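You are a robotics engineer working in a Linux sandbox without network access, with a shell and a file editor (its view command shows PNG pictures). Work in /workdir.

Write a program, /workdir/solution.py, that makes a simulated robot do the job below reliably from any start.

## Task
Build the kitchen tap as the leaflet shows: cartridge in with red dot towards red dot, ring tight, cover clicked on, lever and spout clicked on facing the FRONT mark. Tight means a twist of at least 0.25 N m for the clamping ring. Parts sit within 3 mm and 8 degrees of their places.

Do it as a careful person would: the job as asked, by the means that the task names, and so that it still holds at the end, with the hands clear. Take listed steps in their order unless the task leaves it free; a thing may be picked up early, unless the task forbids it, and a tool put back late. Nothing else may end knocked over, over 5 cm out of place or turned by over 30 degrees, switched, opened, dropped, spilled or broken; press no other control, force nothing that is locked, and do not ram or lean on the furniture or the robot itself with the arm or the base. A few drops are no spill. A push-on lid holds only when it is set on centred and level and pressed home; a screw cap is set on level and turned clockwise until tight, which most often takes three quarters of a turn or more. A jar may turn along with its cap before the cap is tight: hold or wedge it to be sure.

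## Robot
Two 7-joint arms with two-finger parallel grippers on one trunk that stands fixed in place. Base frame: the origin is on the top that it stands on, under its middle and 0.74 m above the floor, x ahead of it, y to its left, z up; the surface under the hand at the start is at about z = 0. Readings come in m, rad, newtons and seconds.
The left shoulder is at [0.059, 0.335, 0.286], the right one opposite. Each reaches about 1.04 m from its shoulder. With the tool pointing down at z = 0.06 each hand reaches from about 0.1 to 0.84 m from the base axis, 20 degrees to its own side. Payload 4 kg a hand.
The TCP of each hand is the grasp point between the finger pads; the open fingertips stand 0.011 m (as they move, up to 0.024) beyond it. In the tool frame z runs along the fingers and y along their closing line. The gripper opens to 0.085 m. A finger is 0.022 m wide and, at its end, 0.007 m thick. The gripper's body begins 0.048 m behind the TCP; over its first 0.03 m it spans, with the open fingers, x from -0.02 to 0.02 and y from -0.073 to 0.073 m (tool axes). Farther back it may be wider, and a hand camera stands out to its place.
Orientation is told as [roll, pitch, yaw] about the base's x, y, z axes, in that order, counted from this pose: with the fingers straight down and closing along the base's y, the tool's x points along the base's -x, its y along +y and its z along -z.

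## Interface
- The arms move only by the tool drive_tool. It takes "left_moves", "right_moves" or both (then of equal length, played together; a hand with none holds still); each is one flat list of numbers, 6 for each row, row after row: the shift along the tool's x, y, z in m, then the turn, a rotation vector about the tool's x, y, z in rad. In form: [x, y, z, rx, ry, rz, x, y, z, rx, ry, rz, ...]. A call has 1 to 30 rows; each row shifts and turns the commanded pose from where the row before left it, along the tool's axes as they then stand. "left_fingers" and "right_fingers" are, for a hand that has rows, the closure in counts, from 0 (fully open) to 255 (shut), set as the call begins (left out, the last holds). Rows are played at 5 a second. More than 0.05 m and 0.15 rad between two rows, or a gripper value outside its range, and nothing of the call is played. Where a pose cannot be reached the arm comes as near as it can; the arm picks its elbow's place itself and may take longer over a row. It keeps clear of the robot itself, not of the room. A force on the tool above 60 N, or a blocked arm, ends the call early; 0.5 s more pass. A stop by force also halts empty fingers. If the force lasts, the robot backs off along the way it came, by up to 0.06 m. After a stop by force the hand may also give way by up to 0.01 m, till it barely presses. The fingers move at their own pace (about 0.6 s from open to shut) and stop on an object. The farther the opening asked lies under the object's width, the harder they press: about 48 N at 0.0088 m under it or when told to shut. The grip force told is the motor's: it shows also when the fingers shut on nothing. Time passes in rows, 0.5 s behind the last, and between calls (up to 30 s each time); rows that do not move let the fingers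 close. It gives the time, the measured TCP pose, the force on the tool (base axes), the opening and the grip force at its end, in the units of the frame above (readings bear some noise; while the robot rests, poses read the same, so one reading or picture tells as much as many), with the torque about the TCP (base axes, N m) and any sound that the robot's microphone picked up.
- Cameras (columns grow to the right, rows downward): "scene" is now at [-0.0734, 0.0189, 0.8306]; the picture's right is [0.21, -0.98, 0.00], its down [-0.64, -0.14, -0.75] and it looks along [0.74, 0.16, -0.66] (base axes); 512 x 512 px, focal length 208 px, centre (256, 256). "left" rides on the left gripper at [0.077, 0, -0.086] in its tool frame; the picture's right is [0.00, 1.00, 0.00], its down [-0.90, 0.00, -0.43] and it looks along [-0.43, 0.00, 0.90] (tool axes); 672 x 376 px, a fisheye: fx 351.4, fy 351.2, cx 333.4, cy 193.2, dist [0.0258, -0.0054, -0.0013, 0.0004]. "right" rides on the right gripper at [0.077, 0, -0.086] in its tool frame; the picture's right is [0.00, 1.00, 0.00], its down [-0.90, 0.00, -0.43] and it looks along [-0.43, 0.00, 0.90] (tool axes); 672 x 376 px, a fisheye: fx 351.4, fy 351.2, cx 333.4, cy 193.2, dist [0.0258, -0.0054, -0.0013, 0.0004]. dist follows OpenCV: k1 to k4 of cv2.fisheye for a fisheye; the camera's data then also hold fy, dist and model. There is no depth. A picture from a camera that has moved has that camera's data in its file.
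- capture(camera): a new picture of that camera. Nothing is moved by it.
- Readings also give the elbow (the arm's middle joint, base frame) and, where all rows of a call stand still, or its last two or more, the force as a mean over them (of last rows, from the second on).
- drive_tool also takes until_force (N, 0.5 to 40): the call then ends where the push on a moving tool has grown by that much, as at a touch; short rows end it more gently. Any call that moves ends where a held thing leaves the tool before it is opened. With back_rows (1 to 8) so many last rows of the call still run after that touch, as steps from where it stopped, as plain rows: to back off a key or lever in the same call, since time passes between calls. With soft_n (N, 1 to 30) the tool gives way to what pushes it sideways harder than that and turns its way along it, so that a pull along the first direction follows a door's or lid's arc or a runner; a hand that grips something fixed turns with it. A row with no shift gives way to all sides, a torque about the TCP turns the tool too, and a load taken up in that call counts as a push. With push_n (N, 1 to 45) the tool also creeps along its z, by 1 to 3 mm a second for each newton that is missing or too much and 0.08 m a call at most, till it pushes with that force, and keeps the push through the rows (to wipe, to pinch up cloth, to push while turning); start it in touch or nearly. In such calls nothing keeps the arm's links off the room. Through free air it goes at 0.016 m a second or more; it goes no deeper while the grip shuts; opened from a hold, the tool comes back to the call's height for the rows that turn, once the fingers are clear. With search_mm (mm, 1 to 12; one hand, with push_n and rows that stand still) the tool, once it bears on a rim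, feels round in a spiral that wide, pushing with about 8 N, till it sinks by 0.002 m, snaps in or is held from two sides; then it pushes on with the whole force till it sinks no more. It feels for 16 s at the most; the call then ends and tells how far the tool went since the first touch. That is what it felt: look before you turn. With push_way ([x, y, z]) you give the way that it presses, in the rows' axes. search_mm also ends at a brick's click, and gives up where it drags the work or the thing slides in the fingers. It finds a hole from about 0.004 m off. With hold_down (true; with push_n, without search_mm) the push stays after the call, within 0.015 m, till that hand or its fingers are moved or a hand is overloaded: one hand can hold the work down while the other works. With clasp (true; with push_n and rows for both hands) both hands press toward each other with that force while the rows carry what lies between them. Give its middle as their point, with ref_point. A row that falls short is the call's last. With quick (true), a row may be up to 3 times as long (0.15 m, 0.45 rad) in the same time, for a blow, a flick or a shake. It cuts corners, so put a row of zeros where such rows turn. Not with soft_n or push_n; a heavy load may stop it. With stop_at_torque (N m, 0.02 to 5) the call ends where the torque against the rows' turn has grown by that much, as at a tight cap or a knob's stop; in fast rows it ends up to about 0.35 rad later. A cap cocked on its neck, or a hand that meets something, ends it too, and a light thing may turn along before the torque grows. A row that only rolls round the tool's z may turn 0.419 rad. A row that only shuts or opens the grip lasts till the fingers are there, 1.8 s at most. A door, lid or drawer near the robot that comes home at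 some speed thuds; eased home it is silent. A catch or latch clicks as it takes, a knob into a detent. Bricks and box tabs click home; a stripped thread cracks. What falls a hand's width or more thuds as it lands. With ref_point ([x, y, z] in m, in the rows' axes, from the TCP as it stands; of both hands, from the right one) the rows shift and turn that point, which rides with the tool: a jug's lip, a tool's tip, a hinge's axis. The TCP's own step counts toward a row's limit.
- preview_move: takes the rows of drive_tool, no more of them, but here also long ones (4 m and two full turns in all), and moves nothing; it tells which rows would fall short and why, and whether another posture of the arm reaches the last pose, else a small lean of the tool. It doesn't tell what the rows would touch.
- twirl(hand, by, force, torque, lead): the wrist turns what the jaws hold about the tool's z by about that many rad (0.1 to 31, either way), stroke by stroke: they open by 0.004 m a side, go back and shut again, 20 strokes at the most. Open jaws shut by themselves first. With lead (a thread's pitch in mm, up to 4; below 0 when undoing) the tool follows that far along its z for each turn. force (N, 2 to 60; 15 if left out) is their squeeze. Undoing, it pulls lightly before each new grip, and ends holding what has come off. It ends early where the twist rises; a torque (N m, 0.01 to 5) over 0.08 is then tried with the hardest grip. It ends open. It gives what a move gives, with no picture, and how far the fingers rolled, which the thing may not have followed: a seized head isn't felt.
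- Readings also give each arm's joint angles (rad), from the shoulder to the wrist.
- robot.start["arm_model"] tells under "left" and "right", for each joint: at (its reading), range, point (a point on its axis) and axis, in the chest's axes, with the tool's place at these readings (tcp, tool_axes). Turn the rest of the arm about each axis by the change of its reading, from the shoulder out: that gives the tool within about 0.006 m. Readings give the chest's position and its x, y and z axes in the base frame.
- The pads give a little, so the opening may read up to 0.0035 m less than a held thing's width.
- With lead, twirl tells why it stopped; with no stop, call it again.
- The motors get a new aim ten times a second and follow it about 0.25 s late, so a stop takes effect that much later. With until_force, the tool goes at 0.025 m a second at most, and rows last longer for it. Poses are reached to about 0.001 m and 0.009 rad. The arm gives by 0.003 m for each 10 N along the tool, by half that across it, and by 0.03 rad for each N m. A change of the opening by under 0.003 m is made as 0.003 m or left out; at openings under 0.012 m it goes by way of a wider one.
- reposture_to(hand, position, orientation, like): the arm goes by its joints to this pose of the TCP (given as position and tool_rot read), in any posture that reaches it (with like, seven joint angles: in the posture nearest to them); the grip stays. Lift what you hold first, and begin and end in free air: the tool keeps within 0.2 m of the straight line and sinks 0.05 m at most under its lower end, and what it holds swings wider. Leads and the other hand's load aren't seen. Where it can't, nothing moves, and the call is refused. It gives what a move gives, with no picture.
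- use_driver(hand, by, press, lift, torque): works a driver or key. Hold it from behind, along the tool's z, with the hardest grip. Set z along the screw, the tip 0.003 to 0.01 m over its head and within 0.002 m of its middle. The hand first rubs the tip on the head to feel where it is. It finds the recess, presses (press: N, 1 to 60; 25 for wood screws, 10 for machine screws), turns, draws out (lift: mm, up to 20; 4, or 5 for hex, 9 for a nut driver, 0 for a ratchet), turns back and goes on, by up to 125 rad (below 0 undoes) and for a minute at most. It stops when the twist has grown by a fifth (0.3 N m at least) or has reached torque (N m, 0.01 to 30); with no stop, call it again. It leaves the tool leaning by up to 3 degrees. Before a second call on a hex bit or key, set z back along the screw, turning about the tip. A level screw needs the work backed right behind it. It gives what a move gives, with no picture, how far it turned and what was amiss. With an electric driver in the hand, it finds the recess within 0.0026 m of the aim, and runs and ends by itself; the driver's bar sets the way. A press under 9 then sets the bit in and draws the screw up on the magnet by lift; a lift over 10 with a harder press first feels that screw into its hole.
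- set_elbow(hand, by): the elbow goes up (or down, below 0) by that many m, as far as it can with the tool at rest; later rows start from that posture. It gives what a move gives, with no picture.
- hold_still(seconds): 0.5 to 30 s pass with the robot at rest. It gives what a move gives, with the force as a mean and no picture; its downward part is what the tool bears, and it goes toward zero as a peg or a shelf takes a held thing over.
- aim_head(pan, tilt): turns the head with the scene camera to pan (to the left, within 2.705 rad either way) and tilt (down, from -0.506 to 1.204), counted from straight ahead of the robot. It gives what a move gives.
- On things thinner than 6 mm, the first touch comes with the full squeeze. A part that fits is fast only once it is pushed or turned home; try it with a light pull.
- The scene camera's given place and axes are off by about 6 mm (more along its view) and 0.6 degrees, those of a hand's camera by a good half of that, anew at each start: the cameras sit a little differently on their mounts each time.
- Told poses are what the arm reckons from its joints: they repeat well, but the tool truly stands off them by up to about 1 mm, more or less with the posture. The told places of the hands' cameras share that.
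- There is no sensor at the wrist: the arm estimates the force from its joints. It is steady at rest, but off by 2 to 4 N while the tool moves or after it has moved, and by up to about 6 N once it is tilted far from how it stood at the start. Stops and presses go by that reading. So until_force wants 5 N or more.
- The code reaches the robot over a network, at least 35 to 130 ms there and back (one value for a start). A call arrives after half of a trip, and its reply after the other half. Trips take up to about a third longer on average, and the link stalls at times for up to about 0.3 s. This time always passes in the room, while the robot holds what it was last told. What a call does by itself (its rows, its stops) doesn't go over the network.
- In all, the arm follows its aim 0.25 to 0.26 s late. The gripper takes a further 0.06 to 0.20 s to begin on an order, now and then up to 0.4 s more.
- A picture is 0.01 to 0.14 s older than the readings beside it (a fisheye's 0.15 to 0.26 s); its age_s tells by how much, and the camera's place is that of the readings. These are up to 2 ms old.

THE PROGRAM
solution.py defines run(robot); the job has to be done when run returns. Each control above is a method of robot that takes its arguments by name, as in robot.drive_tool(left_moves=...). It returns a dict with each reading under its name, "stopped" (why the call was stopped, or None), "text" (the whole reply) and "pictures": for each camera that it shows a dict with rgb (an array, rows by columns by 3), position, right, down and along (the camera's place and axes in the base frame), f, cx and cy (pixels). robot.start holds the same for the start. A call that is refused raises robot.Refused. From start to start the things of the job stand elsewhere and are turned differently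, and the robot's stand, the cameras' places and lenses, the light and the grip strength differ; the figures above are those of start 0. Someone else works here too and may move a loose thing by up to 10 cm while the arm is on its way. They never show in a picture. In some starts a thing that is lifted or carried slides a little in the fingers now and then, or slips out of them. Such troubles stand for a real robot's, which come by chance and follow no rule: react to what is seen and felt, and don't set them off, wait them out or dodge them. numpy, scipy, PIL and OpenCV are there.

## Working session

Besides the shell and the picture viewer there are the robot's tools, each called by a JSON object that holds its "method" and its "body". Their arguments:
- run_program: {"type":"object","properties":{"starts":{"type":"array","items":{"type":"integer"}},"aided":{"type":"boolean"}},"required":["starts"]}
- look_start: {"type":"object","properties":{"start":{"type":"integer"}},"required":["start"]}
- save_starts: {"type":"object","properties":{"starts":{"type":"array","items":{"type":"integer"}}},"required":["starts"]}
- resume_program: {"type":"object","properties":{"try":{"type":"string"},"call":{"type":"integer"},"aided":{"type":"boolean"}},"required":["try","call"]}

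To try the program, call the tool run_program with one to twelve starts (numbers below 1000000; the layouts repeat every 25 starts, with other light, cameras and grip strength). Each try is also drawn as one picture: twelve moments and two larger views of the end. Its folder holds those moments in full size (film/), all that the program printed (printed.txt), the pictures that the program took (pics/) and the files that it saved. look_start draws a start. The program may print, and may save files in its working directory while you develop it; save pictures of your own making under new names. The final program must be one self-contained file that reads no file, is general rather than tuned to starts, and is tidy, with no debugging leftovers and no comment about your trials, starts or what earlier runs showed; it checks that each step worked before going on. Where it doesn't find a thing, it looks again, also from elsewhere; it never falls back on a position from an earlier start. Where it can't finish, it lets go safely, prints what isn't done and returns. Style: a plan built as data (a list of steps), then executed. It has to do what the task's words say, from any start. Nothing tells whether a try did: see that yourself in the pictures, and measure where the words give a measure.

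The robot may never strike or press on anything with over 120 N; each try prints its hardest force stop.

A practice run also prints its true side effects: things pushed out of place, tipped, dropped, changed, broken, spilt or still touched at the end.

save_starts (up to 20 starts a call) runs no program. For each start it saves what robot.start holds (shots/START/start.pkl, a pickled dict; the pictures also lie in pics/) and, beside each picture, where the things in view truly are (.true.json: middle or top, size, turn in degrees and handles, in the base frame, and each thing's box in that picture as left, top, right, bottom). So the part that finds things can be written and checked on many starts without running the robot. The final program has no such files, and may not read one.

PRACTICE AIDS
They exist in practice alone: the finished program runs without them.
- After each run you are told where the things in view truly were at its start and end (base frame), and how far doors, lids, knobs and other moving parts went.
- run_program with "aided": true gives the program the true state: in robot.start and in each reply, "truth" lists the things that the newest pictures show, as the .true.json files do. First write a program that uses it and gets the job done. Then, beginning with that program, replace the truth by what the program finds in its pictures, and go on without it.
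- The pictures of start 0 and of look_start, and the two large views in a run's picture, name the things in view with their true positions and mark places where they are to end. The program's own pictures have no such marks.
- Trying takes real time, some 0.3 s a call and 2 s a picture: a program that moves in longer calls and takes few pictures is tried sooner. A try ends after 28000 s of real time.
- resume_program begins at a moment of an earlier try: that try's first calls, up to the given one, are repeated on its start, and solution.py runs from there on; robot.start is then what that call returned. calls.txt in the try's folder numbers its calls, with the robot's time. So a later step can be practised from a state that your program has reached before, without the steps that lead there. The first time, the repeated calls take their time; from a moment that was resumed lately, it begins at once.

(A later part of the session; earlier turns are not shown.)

```bash
cd /workdir; ls; ls dev dev/src; wc -l dev/src/*; cat dev/build.sh
```

```text
dev
pics
runs
shots
solution.py
start0
tmp
dev:
_resume.py
ba.py
base.py
build.sh
cam.py
carry.py
collect1.py
collect2.py
dims.py
drops.py
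dry.py
e1.py
e2.py
e3.py
e4.py
e5.py
e6.py
e7.py
e8.py
e9.py
ed.py
exp1.py
groups.py
kin.py
lib.py
log.py
meas.py
mkcases.py
mkresume.py
model16.py
mont.py
rankseed.py
reg.sh
regress.py
src
src_028
src_029
src_030
stats.py
tune.py
why.py
wristshot.py

dev/src:
10_geometry.py
20_things.py
25_parts.py
30_vision.py
40_motion.py
50_bench.py
60_lookout.py
70_fitter.py
80_plan.py
   346 dev/src/10_geometry.py
    88 dev/src/20_things.py
   140 dev/src/25_parts.py
   380 dev/src/30_vision.py
   374 dev/src/40_motion.py
   128 dev/src/50_bench.py
   207 dev/src/60_lookout.py
   433 dev/src/70_fitter.py
    75 dev/src/80_plan.py
  2171 total
#!/bin/bash
# build.sh [extra dev files...] -> /workdir/solution.py
cd /workdir/dev; cat src/*.py "$@" > /workdir/solution.py; python -c "import ast;ast.parse(open('/workdir/solution.py').read())"
```

```bash
cd /workdir; cat dev/src/10_geometry.py dev/src/20_things.py dev/src/25_parts.py
```

```text
"""Builds the kitchen tap: cartridge, clamping ring, cover, lever and spout.

Every thing is described by a few solids. The same description serves to find the thing in
pictures, to keep the arms clear of it and to plan how to hold it. PLAN lists the steps.
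Lengths are in metres, angles in radians; a pose is a 4 x 4 matrix.
"""
import functools
import itertools
from dataclasses import dataclass, field
from typing import Callable

import cv2
import numpy as np
from scipy.optimize import least_squares
from scipy.spatial.transform import Rotation

MM = 0.001
DEG = np.pi / 180
X, Y, Z = np.eye(3)


class Setback(Exception):
    """Something did not go as intended; the step may be tried again."""


# ---------------------------------------------------------------------------- poses

def unit(vectors):
    return vectors / (np.linalg.norm(vectors, axis=-1, keepdims=True) + 1e-12)


def shift(*offset):
    pose = np.eye(4)
    pose[:3, 3] = np.hstack(offset)
    return pose


def turn(axis, angle=1.0):
    pose = np.eye(4)
    pose[:3, :3] = cv2.Rodrigues(np.asarray(axis, float) * angle)[0]
    return pose


def frame(position, axes):
    pose = shift(position)
    pose[:3, :3] = axes[:3, :3]
    return pose


def inverse(pose):
    return frame(-pose[:3, 3] @ pose[:3, :3], pose.T)


def carry(pose, points):
    return np.asarray(points) @ pose[:3, :3].T + pose[:3, 3]


def twist(pose):
    """The shift and the rotation vector of a pose, as six numbers."""
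    return np.r_[pose[:3, 3], Rotation.from_matrix(pose[:3, :3]).as_rotvec()]


def untwist(numbers):
    return shift(numbers[:3]) @ turn(numbers[3:])


def apart(first, second):
    """Distance and angle between two poses."""
    step = twist(inverse(first) @ second)
    return np.linalg.norm(step[:3]), np.linalg.norm(step[3:])


def tilt(pose):
    return np.arccos(np.clip(pose[2, 2], -1, 1))


def heading(pose):
    return np.arctan2(pose[1, 0] - pose[0, 1], pose[0, 0] + pose[1, 1])


def bearing(way):
    return np.arctan2(way[1], way[0])


def swing(source, target):
    """The least turn that takes one direction into another."""
    axis = np.cross(source, target)
    return turn(unit(axis), np.arctan2(np.linalg.norm(axis), np.dot(source, target)))


def resting(up):
    """A turn that makes one of a thing's own directions point up."""
    return turn(X, np.pi) if up[2] < -0.999 else swing(up, Z)


def around(count):
    return np.arange(count) * 2 * np.pi / count


def spread(low, high, step):
    """Evenly spaced values between two ends, about a step apart."""
    count = max(1, int(round((high - low) / step)))
    return low + (np.arange(count) + 0.5) * (high - low) / count


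def thinned(points, spacing):
    """The points without those that lie close to an earlier one."""
    kept = []
    for point in points:
        if all(np.linalg.norm(point - other) > spacing for other in kept):
            kept.append(point)
    return kept


def grid(*values):
    return np.stack(np.meshgrid(*values, indexing="ij"), -1).reshape(-1, len(values))


# ---------------------------------------------------------------------------- solids
# A solid tells its distance from points and whether it hides points from an eye. It also gives
# points on its skin, and its creases and silhouette as lines: a point and a direction per row.

GRAZE = 0.15 * MM
CREASE_STEP = 0.25 * MM
NO_LINES = np.empty((0, 6))


def span_between(low, high, start, way):
    """The part of a ray, as multiples of way, that lies between two bounds."""
    way = np.where(np.abs(way) < 1e-9, 1e-9, way)
    first, second = (low - start) / way, (high - start) / way
    return np.minimum(first, second), np.maximum(first, second)


class Box:
    def __init__(self, x, y, z, colour=None):
        self.low, self.high = np.array([x, y, z], float).T * MM
        self.colour = colour

    def distance(self, points):
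        beyond = np.maximum(self.low - points, points - self.high)
        return np.linalg.norm(np.maximum(beyond, 0), axis=-1) + np.minimum(beyond.max(-1), 0)

    def hides(self, points, eye):
        enter, leave = span_between(self.low + GRAZE, self.high - GRAZE, points, eye - points)
        solid = (self.high - self.low).min() > 2 * GRAZE
        return solid & (np.maximum(enter.max(-1), 0) < np.minimum(leave.min(-1), 1))

    def sides(self, free, step):
        return grid(*[spread(low, high, step) if axis in free else (low, high)
                      for axis, (low, high) in enumerate(zip(self.low, self.high))])

    def skin(self, step):
        return np.vstack([self.sides(free, step) for free in ((0, 1), (0, 2), (1, 2))])

    def corners(self):
        return grid(*zip(self.low, self.high))

    def creases(self):
        lines = []
        for axis, way in enumerate(np.eye(3)):
            points = self.sides([axis], CREASE_STEP)
            points = points[np.lexsort(np.delete(points, axis, 1).T)]
            lines.append(np.c_[points, np.tile(way, (len(points), 1))])
        return np.vstack(lines)

    def silhouette(self, eye, step):
        return NO_LINES


class Tube:
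    """An upright cylinder, hollow if it has a bore."""

    def __init__(self, radius, z, colour=None, bore=0, at=(0, 0)):
        self.radius, self.bore, self.colour = radius * MM, bore * MM, colour
        self.low, self.high = np.array(z, float) * MM
        self.at = np.array(at, float) * MM
        self.walls = [self.radius, self.bore] if bore else [self.radius]

    def distance(self, points):
        out = np.linalg.norm(points[..., :2] - self.at, axis=-1)
        across = np.maximum(out - self.radius, self.bore - out if self.bore else -1)
        along = np.maximum(self.low - points[..., 2], points[..., 2] - self.high)
        return (np.hypot(np.maximum(across, 0), np.maximum(along, 0))
                + np.minimum(np.maximum(across, along), 0))

    def hides(self, points, eye):
        way = eye - points
        enter, leave = span_between(self.low + GRAZE, self.high - GRAZE, points[:, 2], way[:, 2])
        start, flat = points[:, :2] - self.at, way[:, :2]
        speed = (flat ** 2).sum(1) + 1e-15
        nearest = -(start * flat).sum(1) / speed
        miss = ((start + nearest[:, None] * flat) ** 2).sum(1)
        half = np.sqrt(np.maximum((self.radius - GRAZE) ** 2 - miss, 0) / speed)
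        enter = np.maximum(np.maximum(enter, nearest - half), 0)
        leave = np.minimum(np.minimum(leave, nearest + half), 1)
        widest = miss + speed * np.maximum((enter - nearest) ** 2, (leave - nearest) ** 2)
        solid = self.high - self.low > 2 * GRAZE
        return solid & (enter < leave) & (widest > (self.bore + GRAZE) ** 2)

    def rings(self, radius, heights, step):
        height, angle = grid(heights, around(max(6, int(2 * np.pi * radius / step)))).T
        cos, sin = np.cos(angle), np.sin(angle)
        return np.c_[self.at + radius * np.c_[cos, sin], height, -sin, cos, 0 * cos]

    def skin(self, step):
        walls = [self.rings(radius, spread(self.low, self.high, step), step)
                 for radius in self.walls]
        ends = [self.rings(radius, (self.low, self.high), step)
                for radius in spread(self.bore, self.radius, step)]
        return np.vstack(walls + ends)[:, :3]

    def creases(self):
        return np.vstack([self.rings(radius, (self.low, self.high), CREASE_STEP)
                          for radius in self.walls])

    def silhouette(self, eye, step):
        towards = eye[:2] - self.at
        if np.linalg.norm(towards) < 1.2 * self.radius or self.high - self.low < step:
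            return NO_LINES
        aside = np.arccos(self.radius / np.linalg.norm(towards)) * np.array([-1, 1])
        angle, height = grid(np.arctan2(towards[1], towards[0]) + aside,
                             spread(self.low, self.high, step)).T
        return np.c_[self.at + self.radius * np.c_[np.cos(angle), np.sin(angle)], height,
                     np.tile(Z, (len(height), 1))]


class Pipe:
    """A round bar along a path of straight pieces."""

    def __init__(self, radius, path, colour=None):
        self.radius, self.path, self.colour = radius * MM, np.array(path, float) * MM, colour

    def core(self, step):
        pieces = np.diff(self.path, axis=0)
        ends = np.r_[0, np.cumsum(np.linalg.norm(pieces, axis=1))]
        marks = spread(0, ends[-1], step)
        piece = np.searchsorted(ends, marks) - 1
        ways = unit(pieces)[piece]
        return self.path[piece] + ways * (marks - ends[piece])[:, None], ways

    def distance(self, points):
        offset, pieces = points[..., None, :] - self.path[:-1], np.diff(self.path, axis=0)
        part = np.clip((offset * pieces).sum(-1) / (pieces ** 2).sum(-1), 0, 1)
        return np.linalg.norm(offset - part[..., None] * pieces, axis=-1).min(-1) - self.radius

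    def hides(self, points, eye):
        core = self.core(self.radius / 2)[0][1:-1] - eye
        ways, length = unit(points - eye), np.linalg.norm(points - eye, axis=1)
        along = ways @ core.T
        nearest = np.clip(along, 0, length[:, None])
        miss = (core ** 2).sum(1) - 2 * along * nearest + nearest ** 2
        return miss.min(1) < (0.95 * self.radius) ** 2

    def skin(self, step):
        core, ways = self.core(step)
        first = unit(np.cross(ways, (1, 0.01, 0.02)))
        second = np.cross(ways, first)
        return np.vstack([core + self.radius * (first * np.cos(angle) + second * np.sin(angle))
                          for angle in around(max(6, int(2 * np.pi * self.radius / step)))])

    def creases(self):
        return NO_LINES

    def silhouette(self, eye, step):
        core, ways = self.core(step)
        towards = eye - core
        towards -= ways * (towards * ways).sum(1, keepdims=True)
        lean = np.minimum(self.radius / (np.linalg.norm(towards, axis=1, keepdims=True) + 1e-9), 1)
        aside = np.cross(ways, unit(towards)) * np.sqrt(1 - lean ** 2)
        lines = [np.c_[core + self.radius * (unit(towards) * lean + side * aside), ways]
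                 for side in (-1, 1)]
        return np.vstack(lines)[np.tile(lean[:, 0] < 0.8, 2)]


class Body:
    """Solids that hold together, at a pose. A body can be a solid of another body."""

    def __init__(self, *solids, pose=np.eye(4), known=None):
        self.solids, self.pose, self.back = solids, pose, inverse(pose)
        self.known = {} if known is None else known

    def at(self, pose):
        return Body(*self.solids, pose=pose, known=self.known)

    def recall(self, key, work):
            self.known[key] = work()

    @property
    def middle(self):
        return carry(self.pose, self.recall("middle", lambda: self.at(np.eye(4)).skin(0.01).mean(0)))

    def lines(self, local):
        return np.c_[carry(self.pose, local[:, :3]), local[:, 3:] @ self.pose[:3, :3].T]

    def distance(self, points):
        points = carry(self.back, points)
        return np.min([solid.distance(points) for solid in self.solids], axis=0)

    def hides(self, points, eye):
        points, eye = carry(self.back, points), carry(self.back, eye)
        return np.any([solid.hides(points, eye) for solid in self.solids], axis=0)

    def skin(self, step):
        return carry(self.pose, self.recall(
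            step, lambda: np.vstack([solid.skin(step) for solid in self.solids])))

    def creases(self, every=1):
        return self.lines(self.recall("creases", self.true_creases)[::every])

    def true_creases(self):
        """The solids' creases, without those where two solids join flush."""
        lines = np.vstack([solid.creases() for solid in self.solids])
        first = unit(np.cross(lines[:, 3:], np.where(np.abs(lines[:, 5:]) > 0.9, X, Z)))
        second = np.cross(lines[:, 3:], first)
        local = self.at(np.eye(4))
        filled = sum(local.distance(lines[:, :3] + GRAZE / 3 * (a * first + b * second)) < 0
                     for a, b in itertools.product((-1, 1), repeat=2))
        return lines[filled % 2 == 1]

    def silhouette(self, eye, step):
        eye = carry(self.back, eye)
        return self.lines(np.vstack([solid.silhouette(eye, step) for solid in self.solids]))

    def outline(self, eye, step):
        return np.vstack([self.creases(max(1, round(step / CREASE_STEP))),
                          self.silhouette(eye, step)])

    def patches(self, step):
        """Pairs of a colour's name and the points on the skin that bear it."""
        own = [patch for solid in self.solids for patch in (
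            solid.patches(step) if isinstance(solid, Body) else [(solid.colour, solid.skin(step))])]
        return [(colour, carry(self.pose, points)) for colour, points in own if colour]

    def nearness(self, points, within):
        """Like distance, but saves the work for points farther off than asked."""
        def bounds():
            skin = self.at(np.eye(4)).skin(0.01) / MM
            return Box(*zip(skin.min(0) - 2, skin.max(0) + 2))
        distance = self.recall("bounds", bounds).distance(carry(self.back, points))
        near = distance < within
        if near.any():
            distance[near] = self.distance(points[near])
        return distance


# ---------------------------------------------------------------------------- the things
# Sizes of solids are in millimetres. On the slab, x runs from the socket to the tap's body and
# -y points to the FRONT mark. A part's origin is the middle of its foot, with z up when fitted.

SLAB_TOP, BOARD_TOP = 36 * MM, 9 * MM
STONE_TINT = np.array([1.0, 0.98, 1.02])
BODY_AT, SOCKET_AT = (52, 20), (-48, 20)

SLAB = Body(
    Box((-104.8, 104.8), (-74.8, 74.8), (0, 34.7), "dark"),
    Box((-25.1, 25.1), (-70.1, -57.9), (35.8, 36), "label"),
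    Tube(5.9, (35.8, 36), "red", at=(16, 20)),
    Tube(5.9, (35.8, 36), "blue", at=(88, 20)),
    Tube(25.9, (34, 85.2), at=BODY_AT, bore=18.2),
    Tube(19.7, (85, 93.5), "brass", at=BODY_AT, bore=18.2),
    Tube(23, (34, 39.8), at=SOCKET_AT),
    Tube(19.85, (41.9, 65.6), at=SOCKET_AT, bore=11.3))

BOARD = Body(
    Box((-95, 95), (-125, 125), (0, 8.5), "teak"),
    Box((-45, 45), (-121.5, -110), (8.8, 9), "label"))
RAILS = Body(Box((-62, -22), (-54, -42), (9, 18)), Box((-62, -22), (-73, -67), (9, 18)))
PEGS = Body(Box((-50, -40), (50, 60), (9, 35)), Tube(15, (9, 35), at=(45, 70), bore=11))
BOARD_ROOM = Body(Box((-95, 95), (-125, 125), (0, 160)))

PAGE = shift(0, -0.095, 0.003) @ turn(X, 62 * DEG)
LEAFLET = Body(Box((-210, 210), (-96, 96), (0, 3), "grey"),
               Body(Box((-210, 210), (0, 297), (-2, 0), "grey"), pose=PAGE))
LEAFLET_ROOM = Body(Box((-228, 228), (-112, 112), (0, 12)),
                    Body(Box((-228, 228), (-10, 312), (-70, 18)), pose=PAGE))

CARTRIDGE = Body(
    Tube(17.5, (1.2, 41.8), "blue"),
    Tube(12, (41.8, 52.9), "grey"),
    Tube(11.2, (52, 53.8)),
    Box((-5, 5), (-5, 5), (53.8, 70.4), "grey"),
    Box((-4.05, 4.05), (-4.05, 4.05), (70, 71.8)),
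    Tube(2.25, (53.85, 53.95), "red", at=(-8.4, 0)),
    Tube(2.25, (53.85, 53.95), "blue", at=(8.4, 0)),
    Tube(2, (-5, 2), at=(-9, -8)),
    Tube(2, (-5, 2), at=(9, -8)))

RING = Body(Tube(23, (0.2, 11), "brass", bore=20), Tube(22.55, (10.2, 13.8), "brass", bore=12.6))
COVER = Body(Tube(25.95, (0, 16.3), "grey", bore=24.1), Tube(25.5, (16, 17.9), "grey", bore=12.75))

LEVER = Body(
    Box((-13.1, 13.1), (-13.1, 13.1), (0, 23.1), "grey"),
    Box((-5.6, 5.6), (-88.5, -14.5), (16, 23), "grey"),
    Box((-7, 7), (-90, -12), (17, 21.4)),
    Box((-5.3, 5.3), (-5.3, 5.3), (-0.2, -0.1)))

QUARTER = np.linspace(0, np.pi / 2, 6)
SPOUT = Body(
    Tube(8.8, (2.2, 4.5)),
    Tube(9.9, (4, 26), "brass"),
    Tube(15, (25.2, 33.7)),
    Tube(10.6, (33, 35.2)),
    Pipe(10.4, [(0, 0, 35)]
         + [(0, -24.2 + 24.2 * np.cos(a), 108.8 + 24.2 * np.sin(a)) for a in QUARTER]
         + [(0, -112.2 - 12.5 * np.sin(a), 120.5 + 12.5 * np.cos(a)) for a in QUARTER]
         + [(0, -124.7, 108.3)], "grey"),
    Tube(11.15, (98.6, 108.3), at=(0, -124.7)))


def finger_reach(gap):
    """How far the fingertips stand beyond the TCP at an opening."""
    return np.sqrt(0.05715 ** 2 - (gap / 2 - 0.0052) ** 2) - 0.0323


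def gripper(gap):
    """The hand in the tool's frame."""
    tip, half = finger_reach(gap) / MM, gap / 2 / MM
    fingers = [Box(x, sorted(side * np.array(y)), z) for side in (-1, 1) for x, y, z in (
        ((-11, 11), (half, half + 8), (tip - 37.5, tip)),
        ((-13, 13), (half + 1, half + 14), (tip - 44, tip - 19)),
        ((-20, 20), (half * 0.7, half + 27), (-60, tip - 40)),
        ((-20, 20), (0, 63 + half * 0.28), (-90, -52)))]
    return Body(*fingers, Box((-20, 20), (-40, 40), (-100, -48)))


WRIST = Body(
    Tube(38, (-235, -85)),
    Tube(48, (-330, -235)),
    Box((20, 101), (-18, 18), (-135, -81)),
    Box((30, 74), (-48, 48), (-163, -135)),
    Box((-52, -30), (-19, 19), (-119, -79)))


# ---------------------------------------------------------------------------- parts and grips

@dataclass(eq=False)
class Grip:
    """A way to hold a part: the tool's pose in the part's frame and the part's width there."""
    tool: np.ndarray
    width: float
    cost: float = 0


def grip_at(point, pointing, closing, width, depth=0, cost=0):
    """The fingers point and close along two directions and end depth beyond a point (in mm)."""
    tcp = np.multiply(point, MM) + pointing * (depth * MM - finger_reach(width * MM))
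    return Grip(frame(tcp, np.c_[np.cross(closing, pointing), closing, pointing]), width * MM, cost)


def level_ways(count):
    return [turn(Z, angle)[:3, 0] for angle in around(count)]


def from_above(height, closings, width, cost=0):
    return [grip_at((0, 0, height + higher), -Z, closing, width, cost=cost + 2 * higher)
            for closing in closings for higher in (0, 2)]


def aslant(point, ahead, closings, width, depths, slants=(30, 45, 60), cost=0):
    """Grips that lean away from a direction, to either side, about the closing line."""
    return [grip_at(point, turn(closing, slant * DEG)[:3, :3] @ ahead, closing, width, depth,
                    cost + (max(depths) - depth) / 2)
            for closing in closings for slant in sorted({*slants, *np.negative(slants)})
            for depth in depths]


def rolled(grips, angles, wider=0):
    """The grips, leaning sideways as well, to get at a part that lies beside something tall."""
    def roll(grip, angle):
        pads = shift(0, 0, finger_reach(grip.width) - 6 * MM)
        return Grip(grip.tool @ pads @ turn(X, angle * DEG) @ inverse(pads), grip.width + wider * MM, grip.cost)
    return grips + [roll(grip, side * angle) for grip in grips for angle in angles for side in (-1, 1)]


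@dataclass(eq=False)
class Thing:
    name: str
    shape: Body
    room: Body = None       # what the arms keep out of, if that is more than its shape
    ups: list = (Z,)        # its own directions that may point up when it lies loose
    floors: list = (0,)     # the heights that it may lie on
    spins: int = 2          # in how many turns about its axis it looks nearly the same
    is_round: bool = False

    def leaning_ups(self):
        """The directions that may point up when it has come to lie against something."""
        tilts = spread(0, np.pi, 11 * DEG)
        ways = [(turn(Z, azimuth) @ turn(Y, angle))[:3, 2] for angle in tilts
                for azimuth in around(1 if self.is_round else int(30 * np.sin(angle)) + 1)]
        return [way for way in ways if self.is_round or max(np.dot(self.ups, way)) > np.cos(36 * DEG)]


@dataclass(eq=False)
class Part(Thing):
    floors: list = (0, BOARD_TOP, 18 * MM, SLAB_TOP)
    spins: int = 1
    board: Thing = None         # where it is laid out
    holder: np.ndarray = None   # its pose on that board, if there is a holder for it
    seat: np.ndarray = None     # its pose on the slab when it is fitted
    entry: float = 0            # how far above the seat it begins to enter
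    loose: float = 0            # how far above the seat it comes without force
    clicks: bool = False
    swivel: float = 0           # how far it may be turned about the seat as it enters
    grips: list = ()            # ways to hold it for fitting
    firm_grips: list = ()       # ways to hold it for pushing it home, if those won't do
    handles: list = ()          # more ways to hold it, for turning it over
    stands: list = ()           # sets of ups to set it down with, the most useful first
    most_lean: float = 64 * DEG  # of the hand that takes it or sets it down


def seat_at(place, height):
    return shift(np.multiply((*place, height), MM))


def disc(name, shape, width, height, **more):
    """A round, flat part that goes over the cartridge. Set down steeply, it topples upright."""
    closings, slants = level_ways(24), (0, 30, 47, 73)
    steep = [Z * np.cos(60 * DEG) + way * np.sin(60 * DEG) for way in closings]
    return Part(name, shape, ups=[Z, -Z, X], is_round=True, board=valve_board, swivel=np.pi,
                seat=seat_at(BODY_AT, 86), grips=from_above(3.5, closings[::2], width),
                handles=aslant((0, 0, height / 2), -Z, closings, width, (4, 0), slants)
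                + aslant((0, 0, height / 2), Z, closings, width, (4, 0), slants)
                + aslant((0, 0, height + 3), -Z, closings, width, (10,), slants)
                + aslant((0, 0, -3), Z, closings, width, (10,), slants),
                stands=[[Z], steep, [-Z]], most_lean=76 * DEG, **more)


slab = Thing("slab", SLAB)
leaflet = Thing("leaflet", LEAFLET, LEAFLET_ROOM)
any_board = Thing("board", BOARD)
valve_board = Thing("valve parts board", Body(BOARD, RAILS))
spout_board = Thing("spout parts board", Body(BOARD, PEGS))
BOARDS = [valve_board, spout_board]

cartridge = Part(
    "cartridge", CARTRIDGE, ups=[Z, X], spins=8, board=valve_board,
    seat=seat_at(BODY_AT, 54), entry=38.5 * MM, loose=32.5 * MM,
    grips=from_above(58, (Y, -Y), 10) + from_above(58, (X, -X), 10, cost=3),
    handles=aslant((0, 0, 26), -Z, level_ways(24), 35, (9, 5), slants=range(0, 136, 15)),
    stands=[[Z], level_ways(24)])

ring = disc("clamping ring", RING, 46, 13.8, entry=11.8 * MM, loose=5 * MM)
cover = disc("cover", COVER, 51.9, 17.9, entry=13.8 * MM, loose=1.5 * MM, clicks=True)

lever = Part(
    "lever", LEVER, ups=[Z, unit(Z + 0.22 * Y), -Z, X, -X, -Y], board=spout_board,
    holder=shift(-0.045, 0.055, 0.018),
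    seat=seat_at(BODY_AT, 109), entry=17 * MM, loose=2 * MM, clicks=True,
    grips=from_above(6, [X], 26) + from_above(6, [-X], 26, cost=3),
    handles=aslant((0, 0, 11.5), -Z, (X, -X), 26, (6, 3), slants=range(30, 181, 15))
    + aslant((0, 0, 11.5), Y, (Z, -Z), 23, (6, 3), slants=range(30, 121, 15))
    + [grip for out in (41, 58, 76)
       for grip in rolled(aslant((0, -out, 19.5), -Z, (X, -X), 14, (6, 2), (0, 30, 180), 6), [25])
       + rolled(aslant((0, -out, 19.5), Y, (Z, -Z), 7, (5, 2), (55, 90, 125), 6), [25], wider=2)],
    stands=[[Z], [-Y], [-Z, X, -X]])

SPOUT_SIDES = [unit(side - 0.05 * Z) for side in (X, -X)]
spout = Part(
    "spout", SPOUT, ups=[Z, *SPOUT_SIDES], board=spout_board,
    holder=shift(0.045, 0.07, 0.009) @ turn(X, 3 * DEG),
    seat=seat_at(SOCKET_AT, 41), entry=23 * MM, loose=1.5 * MM, clicks=True, swivel=np.pi / 2,
    grips=[grip_at((0, -40, 133), -Z, X, 20.8, 15), grip_at((0, -40, 133), -Z, -X, 20.8, 15, cost=6)]
    + aslant((0, 0, 85), -Z, (Y, -Y), 20.8, (4, 2), slants=(40, 50, 60), cost=12),
    firm_grips=from_above(76, [X], 20.8) + from_above(76, [-X], 20.8, cost=3),
    handles=[grip for point, along, across in (
        ((0, 0, 95), Z, Y), ((0, 0, 60), Z, Y), ((0, -45, 133), Y, Z), ((0, -90, 133), Y, Z))
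        for grip in rolled(aslant(point, along, (across, -across), 20.8, (6, 3), (60, 90, 120)), [15])],
    stands=[SPOUT_SIDES])

PARTS = [cartridge, ring, cover, lever, spout]
```

```bash
cd /workdir; cat dev/src/30_vision.py
```

```text
# ---------------------------------------------------------------------------- pictures

REACHES = (7, 5, 3, 2, 1.5)     # pixels: how far a fit looks for edges, round by round


def ramp(values, low, high):
    return np.clip((values - low) / (high - low), 0, 1)


def geometric_mean(weighted):
    values, weights = np.transpose(weighted)
    return np.exp(np.average(np.log(values), weights=weights))


def sample(image, pixels):
    """An image's values at an array of pixel positions."""
    maps = pixels.reshape(len(pixels), -1, 2).astype(np.float32)
    values = cv2.remap(image, maps, None, cv2.INTER_LINEAR, borderMode=cv2.BORDER_REPLICATE)
    return values.reshape(*pixels.shape[:-1], *image.shape[2:])


def likeness(colour, rgb):
    """How much white-balanced pixels look like a named colour, from 0 to 1."""
    red, green, blue = np.moveaxis(np.log(rgb + 6), -1, 0)
    warm, ruddy = red - blue, red - green
    if colour == "blue":
        return ramp(-warm, 0.25, 0.6)
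    if colour == "red":
        return ramp(ruddy, 0.4, 0.75) * ramp(green - blue, 0.45, 0.25)
    if colour == "brass":
        return ramp(green - blue, 0.35, 0.6)
    if colour == "teak":
        return ramp(ruddy, 0.13, 0.19) * ramp(green - blue, 0.45, 0.33)
    if colour == "label":
        return ramp(green, 4.5, 4.9) * ramp(ruddy, 0.2, 0.1)
    neutral = ramp(np.hypot(warm, ruddy), 0.32, 0.18)
    return neutral * ramp(green, 5.1, 4.8) if colour == "dark" else neutral


@dataclass
class Camera:
    """What has been learnt about a camera: its true seat on the mount and its colour cast."""
    mount: np.ndarray = field(default_factory=lambda: np.eye(4))
    balance: np.ndarray = field(default_factory=lambda: np.ones(3, np.float32))
    calibrated: bool = False


class View:
    """One picture, with the camera's place and the robot's parts that block its sight."""

    def __init__(self, picture, camera, blinds):
        self.picture, self.camera, self.blinds = picture, camera, blinds
        left, _, right = np.linalg.svd(np.array([picture[k] for k in ("right", "down", "along")]).T)
        self.told = frame(picture["position"], left @ right)
        self.focal = np.array([picture["f"], picture.get("fy", picture["f"])])
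        self.middle = np.array([picture["cx"], picture["cy"]])
        self.lens = picture.get("dist")
        self.image = cv2.GaussianBlur(np.asarray(picture["rgb"], np.float32), (0, 0), 0.6)
        self.size = np.array(self.image.shape[1::-1])

    @property
    def pose(self):
        return self.told @ self.camera.mount

    @property
    def eye(self):
        return self.pose[:3, 3]

    def bulge(self, angle):
        return np.polyval([*self.lens[::-1], 1], angle ** 2)

    def project(self, points):
        local = carry(inverse(self.pose), points)
        if self.lens is None:
            scale = 1 / np.maximum(local[..., 2], 1e-6)
        else:
            out = np.hypot(local[..., 0], local[..., 1]) + 1e-12
            angle = np.arctan2(out, local[..., 2])
            scale = angle * self.bulge(angle) / out
        return local[..., :2] * scale[..., None] * self.focal + self.middle

    def on_level(self, pixels, height):
        """Where the rays of fisheye pixels meet a level plane."""
        flat = (pixels - self.middle) / self.focal
        angle = out = np.linalg.norm(flat, axis=-1, keepdims=True)
        for _ in range(4):
            angle = out / self.bulge(angle)
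        rays = np.c_[unit(flat) * np.sin(angle), np.cos(angle)] @ self.pose[:3, :3].T
        return self.eye + rays * (height - self.eye[2]) / rays[:, 2:]

    def colours(self, points):
        return sample(self.image, self.project(points)) * self.camera.balance

    def sees(self, points, bodies=()):
        pixels = self.project(points)
        seen = ((pixels > 4) & (pixels < self.size - 5)).all(-1)
        for body in (*bodies, *self.blinds):
            seen[seen] = ~body.hides(points[seen], self.eye)
        return seen

    def pixel_size(self, point):
        return np.linalg.norm(point - self.eye) / self.focal[0]

    def trace(self, lines, reach):
        """Finds the picture's edge beside each outline point.

        Gives the pixels' direction across the outline, how far off the edge lies, and how
        clear it is from 0 to 1.
        """
        pixels = self.project(lines[:, :3])
        along = unit(self.project(lines[:, :3] + 1e-4 * lines[:, 3:]) - pixels)
        across = along[:, ::-1] * (1, -1)
        steps = np.arange(-reach - 1, reach + 1.1, 0.5)
        strip = (pixels[:, None, None] + across[:, None, None] * steps[:, None, None]
                 + along[:, None, None] * np.array([[-1.5], [0], [1.5]]))
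        strip = sample(self.image, strip) * self.camera.balance
        profile = strip.mean(2)
        slope = np.linalg.norm(profile[:, 2:] - profile[:, :-2], axis=-1)
        askew = np.linalg.norm(strip[:, 2:-2, 2] - strip[:, 2:-2, 0], axis=-1) / 3
        before, here, after = slope[:, :-2], slope[:, 1:-1], slope[:, 2:]
        clear = (here >= before) * (here > after) * here ** 2 / (here ** 2 + 4 * askew ** 2 + 16)
        merit = clear * here ** 0.3 * np.exp(-(steps[2:-2] / reach) ** 2)
        best = np.arange(len(lines)), merit.argmax(1)
        finer = (after - before)[best] / np.maximum((2 * here - before - after)[best], 1e-3) / 4
        return across, steps[2:-2][best[1]] + np.clip(finer, -0.25, 0.25), clear[best]


def level_grid(centre, count, cell, height):
    steps = np.arange(-count, count + 1) * cell
    return grid(centre[0] + steps, centre[1] + steps, [height]).reshape(len(steps), -1, 3)


class Sight:
    """Pictures of one place, the known bodies that stand in them, and which of those bear print."""

    def __init__(self, views, known=(), printed=()):
        self.views, self.known, self.printed = views, known, printed
        self.known_outlines = {}

    def shows(self, view, points, body=None):
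        """Which points a view sees past the known bodies and past the body that they lie on."""
        seen = view.sees(points, [body] if body else [])
        seen[seen] = view.sees(points[seen] + 3 * MM * unit(view.eye - points[seen]), self.known)
        return seen

    def shows_plainly(self, view, points):
        """Which points a view sees, and not against print that could be mistaken for things."""
        return self.shows(view, points) & view.sees(points + unit(points - view.eye), self.printed)

    def outline(self, view, body, spacing=3):
        lines = body.outline(view.eye, spacing * view.pixel_size(body.middle))
        return lines[self.shows(view, lines[:, :3], body)]

    def off_known(self, view, points):
        """By how many pixels points miss the outlines of the known bodies."""
        if view not in self.known_outlines:
            drawing = np.ones(view.size[::-1], np.uint8)
            for body in self.known:
                columns, rows = np.rint(view.project(self.outline(view, body, 2)[:, :3])).astype(int).T
                drawing[rows, columns] = 0
            self.known_outlines[view] = cv2.distanceTransform(drawing, cv2.DIST_C, 3)
        return sample(self.known_outlines[view], view.project(points))

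    def fit(self, body, give, pivot=None, reaches=REACHES):
        """Moves a body until its outline lies on the pictures' edges.

        give says how readily it shifts along and turns about the axes of the pivot's frame.
        """
        pivot = shift(body.middle) if pivot is None else pivot
        give = np.multiply(give, [MM] * 3 + [DEG] * 3)
        nudges = 1e-5 * np.vstack([0 * X, pivot[:3, :3].T])[:, None]
        moved, placed = np.zeros(6), body
        for reach in reaches:
            slopes, offsets, weights = [], [], []
            for view in self.views:
                lines = self.outline(view, placed)
                if len(lines) < 5:
                    continue
                across, offset, clear = view.trace(lines, reach)
                pixels = view.project(lines[:, :3] + nudges)
                pull = ((pixels[1:] - pixels[0]) * across).sum(-1).T / 1e-5
                arm = carry(inverse(pivot), lines[:, :3]) - moved[:3]
                slopes.append(np.c_[pull, np.cross(arm, pull)] * give)
                offsets.append(offset)
                weights.append(clear)
            if not slopes:
                break
            slope, offset, weight = np.vstack(slopes), np.hstack(offsets), np.hstack(weights)
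            step = np.zeros(6)
            for scale in (1.0, 0.5, 0.35, 0.3, 0.3):
                trusted = slope.T * weight / reach / (1 + ((offset - slope @ step) / (scale * reach)) ** 2)
                step = np.linalg.solve(trusted @ slope + np.eye(6), trusted @ offset - moved / give)
            step *= give
            moved = twist(frame(moved[:3] + step[:3], turn(step[3:]) @ turn(moved[3:])))
            placed = body.at(pivot @ untwist(moved) @ inverse(pivot) @ body.pose)
        return placed

    def edge_support(self, body):
        """How well the pictures' edges, in every direction, bear a body out; from 0 to 1."""
        groups = [(0.1, 0.1)]
        for view in self.views:
            lines = self.outline(view, body)
            if len(lines):
                lines = lines[self.off_known(view, lines[:, :3]) > 1.5]
            if len(lines):
                across, offset, clear = view.trace(lines, 2)
                directions = np.rint(bearing(across.T) / np.pi * 4) % 4
                for direction in range(4):
                    marks = (clear * np.exp(-(offset / 1.1) ** 2))[directions == direction]
                    groups.append(((marks.sum() + 0.5) / (len(marks) + 5), len(marks) ** 0.5))
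        return geometric_mean(groups)

    def support(self, body):
        """The edges' support, lessened for each of the body's colours that does not show."""
        shades = {}
        for view in self.views:
            for colour, points in body.patches(6 * view.pixel_size(body.middle)):
                points = points[self.shows(view, points, body)]
                if len(points):
                    shades.setdefault(colour, []).extend(likeness(colour, view.colours(points)))
        return self.edge_support(body) * geometric_mean([(1, 10)] + [
            (0.3 + 0.7 * ramp(np.mean(marks), 0.1, 0.5), min(len(marks), 30)) for marks in shades.values()])

    def best_fit(self, bodies, give, pivot=None):
        return max((self.fit(body, give, pivot) for body in bodies), key=self.support)


class Field:
    """Level slices through pictures of a square of the table, to sweep shapes across."""

    DIRECTIONS = 8
    SLICE = 4 * MM

    def __init__(self, sight, centre, half, cell):
        self.sight, self.centre, self.cell = sight, centre, cell
        self.count = int(half / cell)
        self.slices, self.charts = {}, {}

    def slice(self, level):
        """For each view: its colours on a level, their gradients' moments and where it sees."""
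        if level not in self.slices:
            points = level_grid(self.centre, self.count, self.cell, level * self.SLICE)
            self.slices[level] = []
            for view in self.sight.views:
                rgb = view.colours(points)
                dx, dy = np.gradient(cv2.GaussianBlur(rgb, (0, 0), 0.6), axis=(0, 1))
                moments = cv2.GaussianBlur(np.dstack([(dx * dx).sum(-1), 2 * (dx * dy).sum(-1),
                                                      (dy * dy).sum(-1)]), (0, 0), 0.9)
                coarse = points[::4, ::4]
                seen = self.sight.shows_plainly(view, coarse.reshape(-1, 3)).reshape(coarse.shape[:2])
                seen = cv2.erode(cv2.resize(seen.astype(np.float32), rgb.shape[:2]), None)
                seen *= ramp(self.sight.off_known(view, points), 1.5, 3)
                self.slices[level].append((rgb, moments, seen))
        return self.slices[level]

    def chart(self, level, feature):
        """How strongly a colour, or an edge of a numbered direction, shows on a level."""
        def respond(rgb, moments):
            if isinstance(feature, str):
                return 0.6 * likeness(feature, rgb)
            cos, sin = np.cos(feature * np.pi / self.DIRECTIONS), np.sin(feature * np.pi / self.DIRECTIONS)
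            across = np.maximum(moments @ np.float32([sin * sin, -cos * sin, cos * cos]), 0)
            along = np.maximum(moments @ np.float32([cos * cos, cos * sin, sin * sin]), 0)
            return cv2.GaussianBlur(across / (across + 5 * along + 60), (0, 0), 0.6)

        if (level, feature) not in self.charts:
            shown = sum(respond(rgb, moments) * seen for rgb, moments, seen in self.slice(level))
            seen = sum(seen for _, _, seen in self.slice(level))
            self.charts[level, feature] = np.float32(shown / (seen + 0.5))
        return self.charts[level, feature]

    def score(self, points, features):
        """The mean response at the points, for every shift of them across the field."""
        size = 2 * self.count + 1
        total = np.zeros((size, size), np.float32)
        cells = np.rint(points / (self.cell, self.cell, self.SLICE)).astype(int).tolist()
        for (i, j, level), feature in zip(cells, features):
            total[max(0, -i):size - max(0, i), max(0, -j):size - max(0, j)] += self.chart(
                level, feature)[max(0, i):size - max(0, -i), max(0, j):size - max(0, -j)]
        return total / len(points)

    def marks(self, body):
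        """What shows of a body from above: its level edges, sorted by direction, and its colours."""
        sky = np.array([0.3, 0.2, 10])
        lines = body.outline(sky, self.cell)
        lines = lines[~body.hides(lines[:, :3], sky) & (np.abs(lines[:, 5]) < 0.5)]
        lines = lines[::len(lines) // 70 + 1]
        directions = np.rint(bearing(lines[:, 3:].T) / np.pi * 2) % 2
        shades = [(colour, point) for colour, points in body.patches(self.cell)
                  for point in points[~body.hides(points, sky)]]
        return [lines[directions == each] for each in set(directions)], shades[::len(shades) // 35 + 1]

    def sweep(self, shape, rest, floors, is_round, keep):
        """The likeliest places, with their scores, of a shape that lies in one way on a floor."""
        skin = shape.at(rest).skin(0.004)
        middle = (skin.min(0) + skin.max(0)) / 2
        body = shape.at(shift(-middle[:2], -skin[:, 2].min()) @ rest)
        radius = np.linalg.norm(skin[:, :2] - middle[:2], axis=1).max()
        edges, shades = self.marks(body)
        peaks = []
        yaws = [0] if is_round else spread(0, 2 * np.pi, 2.2 * self.cell / radius)
        for floor, yaw in itertools.product(floors, yaws):
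            pose = shift(0, 0, floor) @ turn(Z, yaw)
            groups = [([point for _, point in shades], [colour for colour, _ in shades])]
            for lines in edges:
                bins = np.rint((bearing(lines[:, 3:].T) + yaw) / np.pi * self.DIRECTIONS)
                groups.append((lines[:, :3], (bins.astype(int) % self.DIRECTIONS).tolist()))
            weights = np.sqrt([len(features) for _, features in groups])
            total = sum(weight * np.log(self.score(carry(pose, points), features) + 0.03)
                        for weight, (points, features) in zip((weights / weights.sum()).tolist(), groups))
            for _ in range(keep):
                _, best, _, (j, i) = cv2.minMaxLoc(total)
                cv2.circle(total, (j, i), int(radius / 2 / self.cell), -9, -1)
                place = self.centre[:2] + (np.array([i, j]) - self.count) * self.cell
                peaks.append((best, shift(place, 0) @ pose))
        found = []
        for best, pose in sorted(peaks, key=lambda peak: -peak[0]):
            if all(distance > radius / 2 or angle > 1
                   for distance, angle in (apart(pose, other) for _, other in found)):
                found.append((best, pose))
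            if len(found) == keep:
                break
        return [(best, shape.at(pose @ body.pose)) for best, pose in found]


def balance_colours(views, stone):
    """Takes a camera's colour cast from the slab's grey stone."""
    camera = views[0].camera
    points = carry(stone.pose, grid(spread(-0.09, 0.09, 0.004), spread(-0.05, 0.06, 0.004), [SLAB_TOP]))
    colours = np.vstack([view.colours(points)[view.sees(points, [stone])] for view in views])
    if len(colours):
        grey = np.median(colours, axis=0) / camera.balance
        camera.balance = np.float32(grey.mean() / grey * STONE_TINT)


def calibrate(views, stone):
    """Finds a hand camera's true seat from the slab's speckles; tells whether the pictures agreed."""
    camera, sift = views[0].camera, cv2.SIFT_create(contrastThreshold=0.02)
    cell, count = 0.5 * MM, 260
    points = level_grid(stone.pose[:3, 3], count, cell, SLAB_TOP)
    on_top = (np.abs(carry(stone.back, points)[..., :2]) < (0.098, 0.068)).all(-1)
    marks = []
    for view in views:
        grey = np.uint8(np.minimum(view.colours(points).mean(-1), 255))
        keys, looks = sift.detectAndCompute(grey, np.uint8(on_top))
        if len(keys) < 20:
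            continue
        cells = np.array([key.pt[::-1] for key in keys]) - 0.25
        places = points[0, 0] + np.c_[cells * cell, np.zeros(len(cells))]
        seen = view.sees(places + 2 * MM * Z, [stone])
        if seen.sum() >= 20:
            marks.append((view, places[seen], looks[seen]))
    pairs = []
    for (one, here, one_looks), (other, there, other_looks) in itertools.combinations(marks, 2):
        matches = [(best.queryIdx, best.trainIdx)
                   for best, second in cv2.BFMatcher().knnMatch(one_looks, other_looks, k=2)
                   if best.distance < 0.75 * second.distance
                   and np.linalg.norm(here[best.queryIdx] - there[best.trainIdx]) < 0.015]
        if len(matches) >= 8:
            first, second = np.transpose(matches)
            pairs.append((one, one.project(here[first]), other, other.project(there[second])))
    if len(pairs) < len(views):
        return False
    doubt = np.r_[[4 * MM] * 3, [0.5 * DEG] * 3, MM]

    def misfit(errors):
        camera.mount = untwist(errors[:6] * doubt[:6])
        height = SLAB_TOP + errors[6] * doubt[6]
        gaps = [(one.on_level(here, height) - other.on_level(there, height))[:, :2].ravel()
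                / np.sqrt(len(here) / 20 + 1) for one, here, other, there in pairs]
        return np.r_[np.hstack(gaps) / (0.5 * MM), errors / 2]

    errors = least_squares(misfit, np.zeros(7), loss="soft_l1").x
    errors = least_squares(misfit, errors, loss="cauchy").x
    agreed = np.median(np.abs(misfit(errors))) < 0.5
    if not agreed:
        camera.mount = np.eye(4)
    return agreed
```

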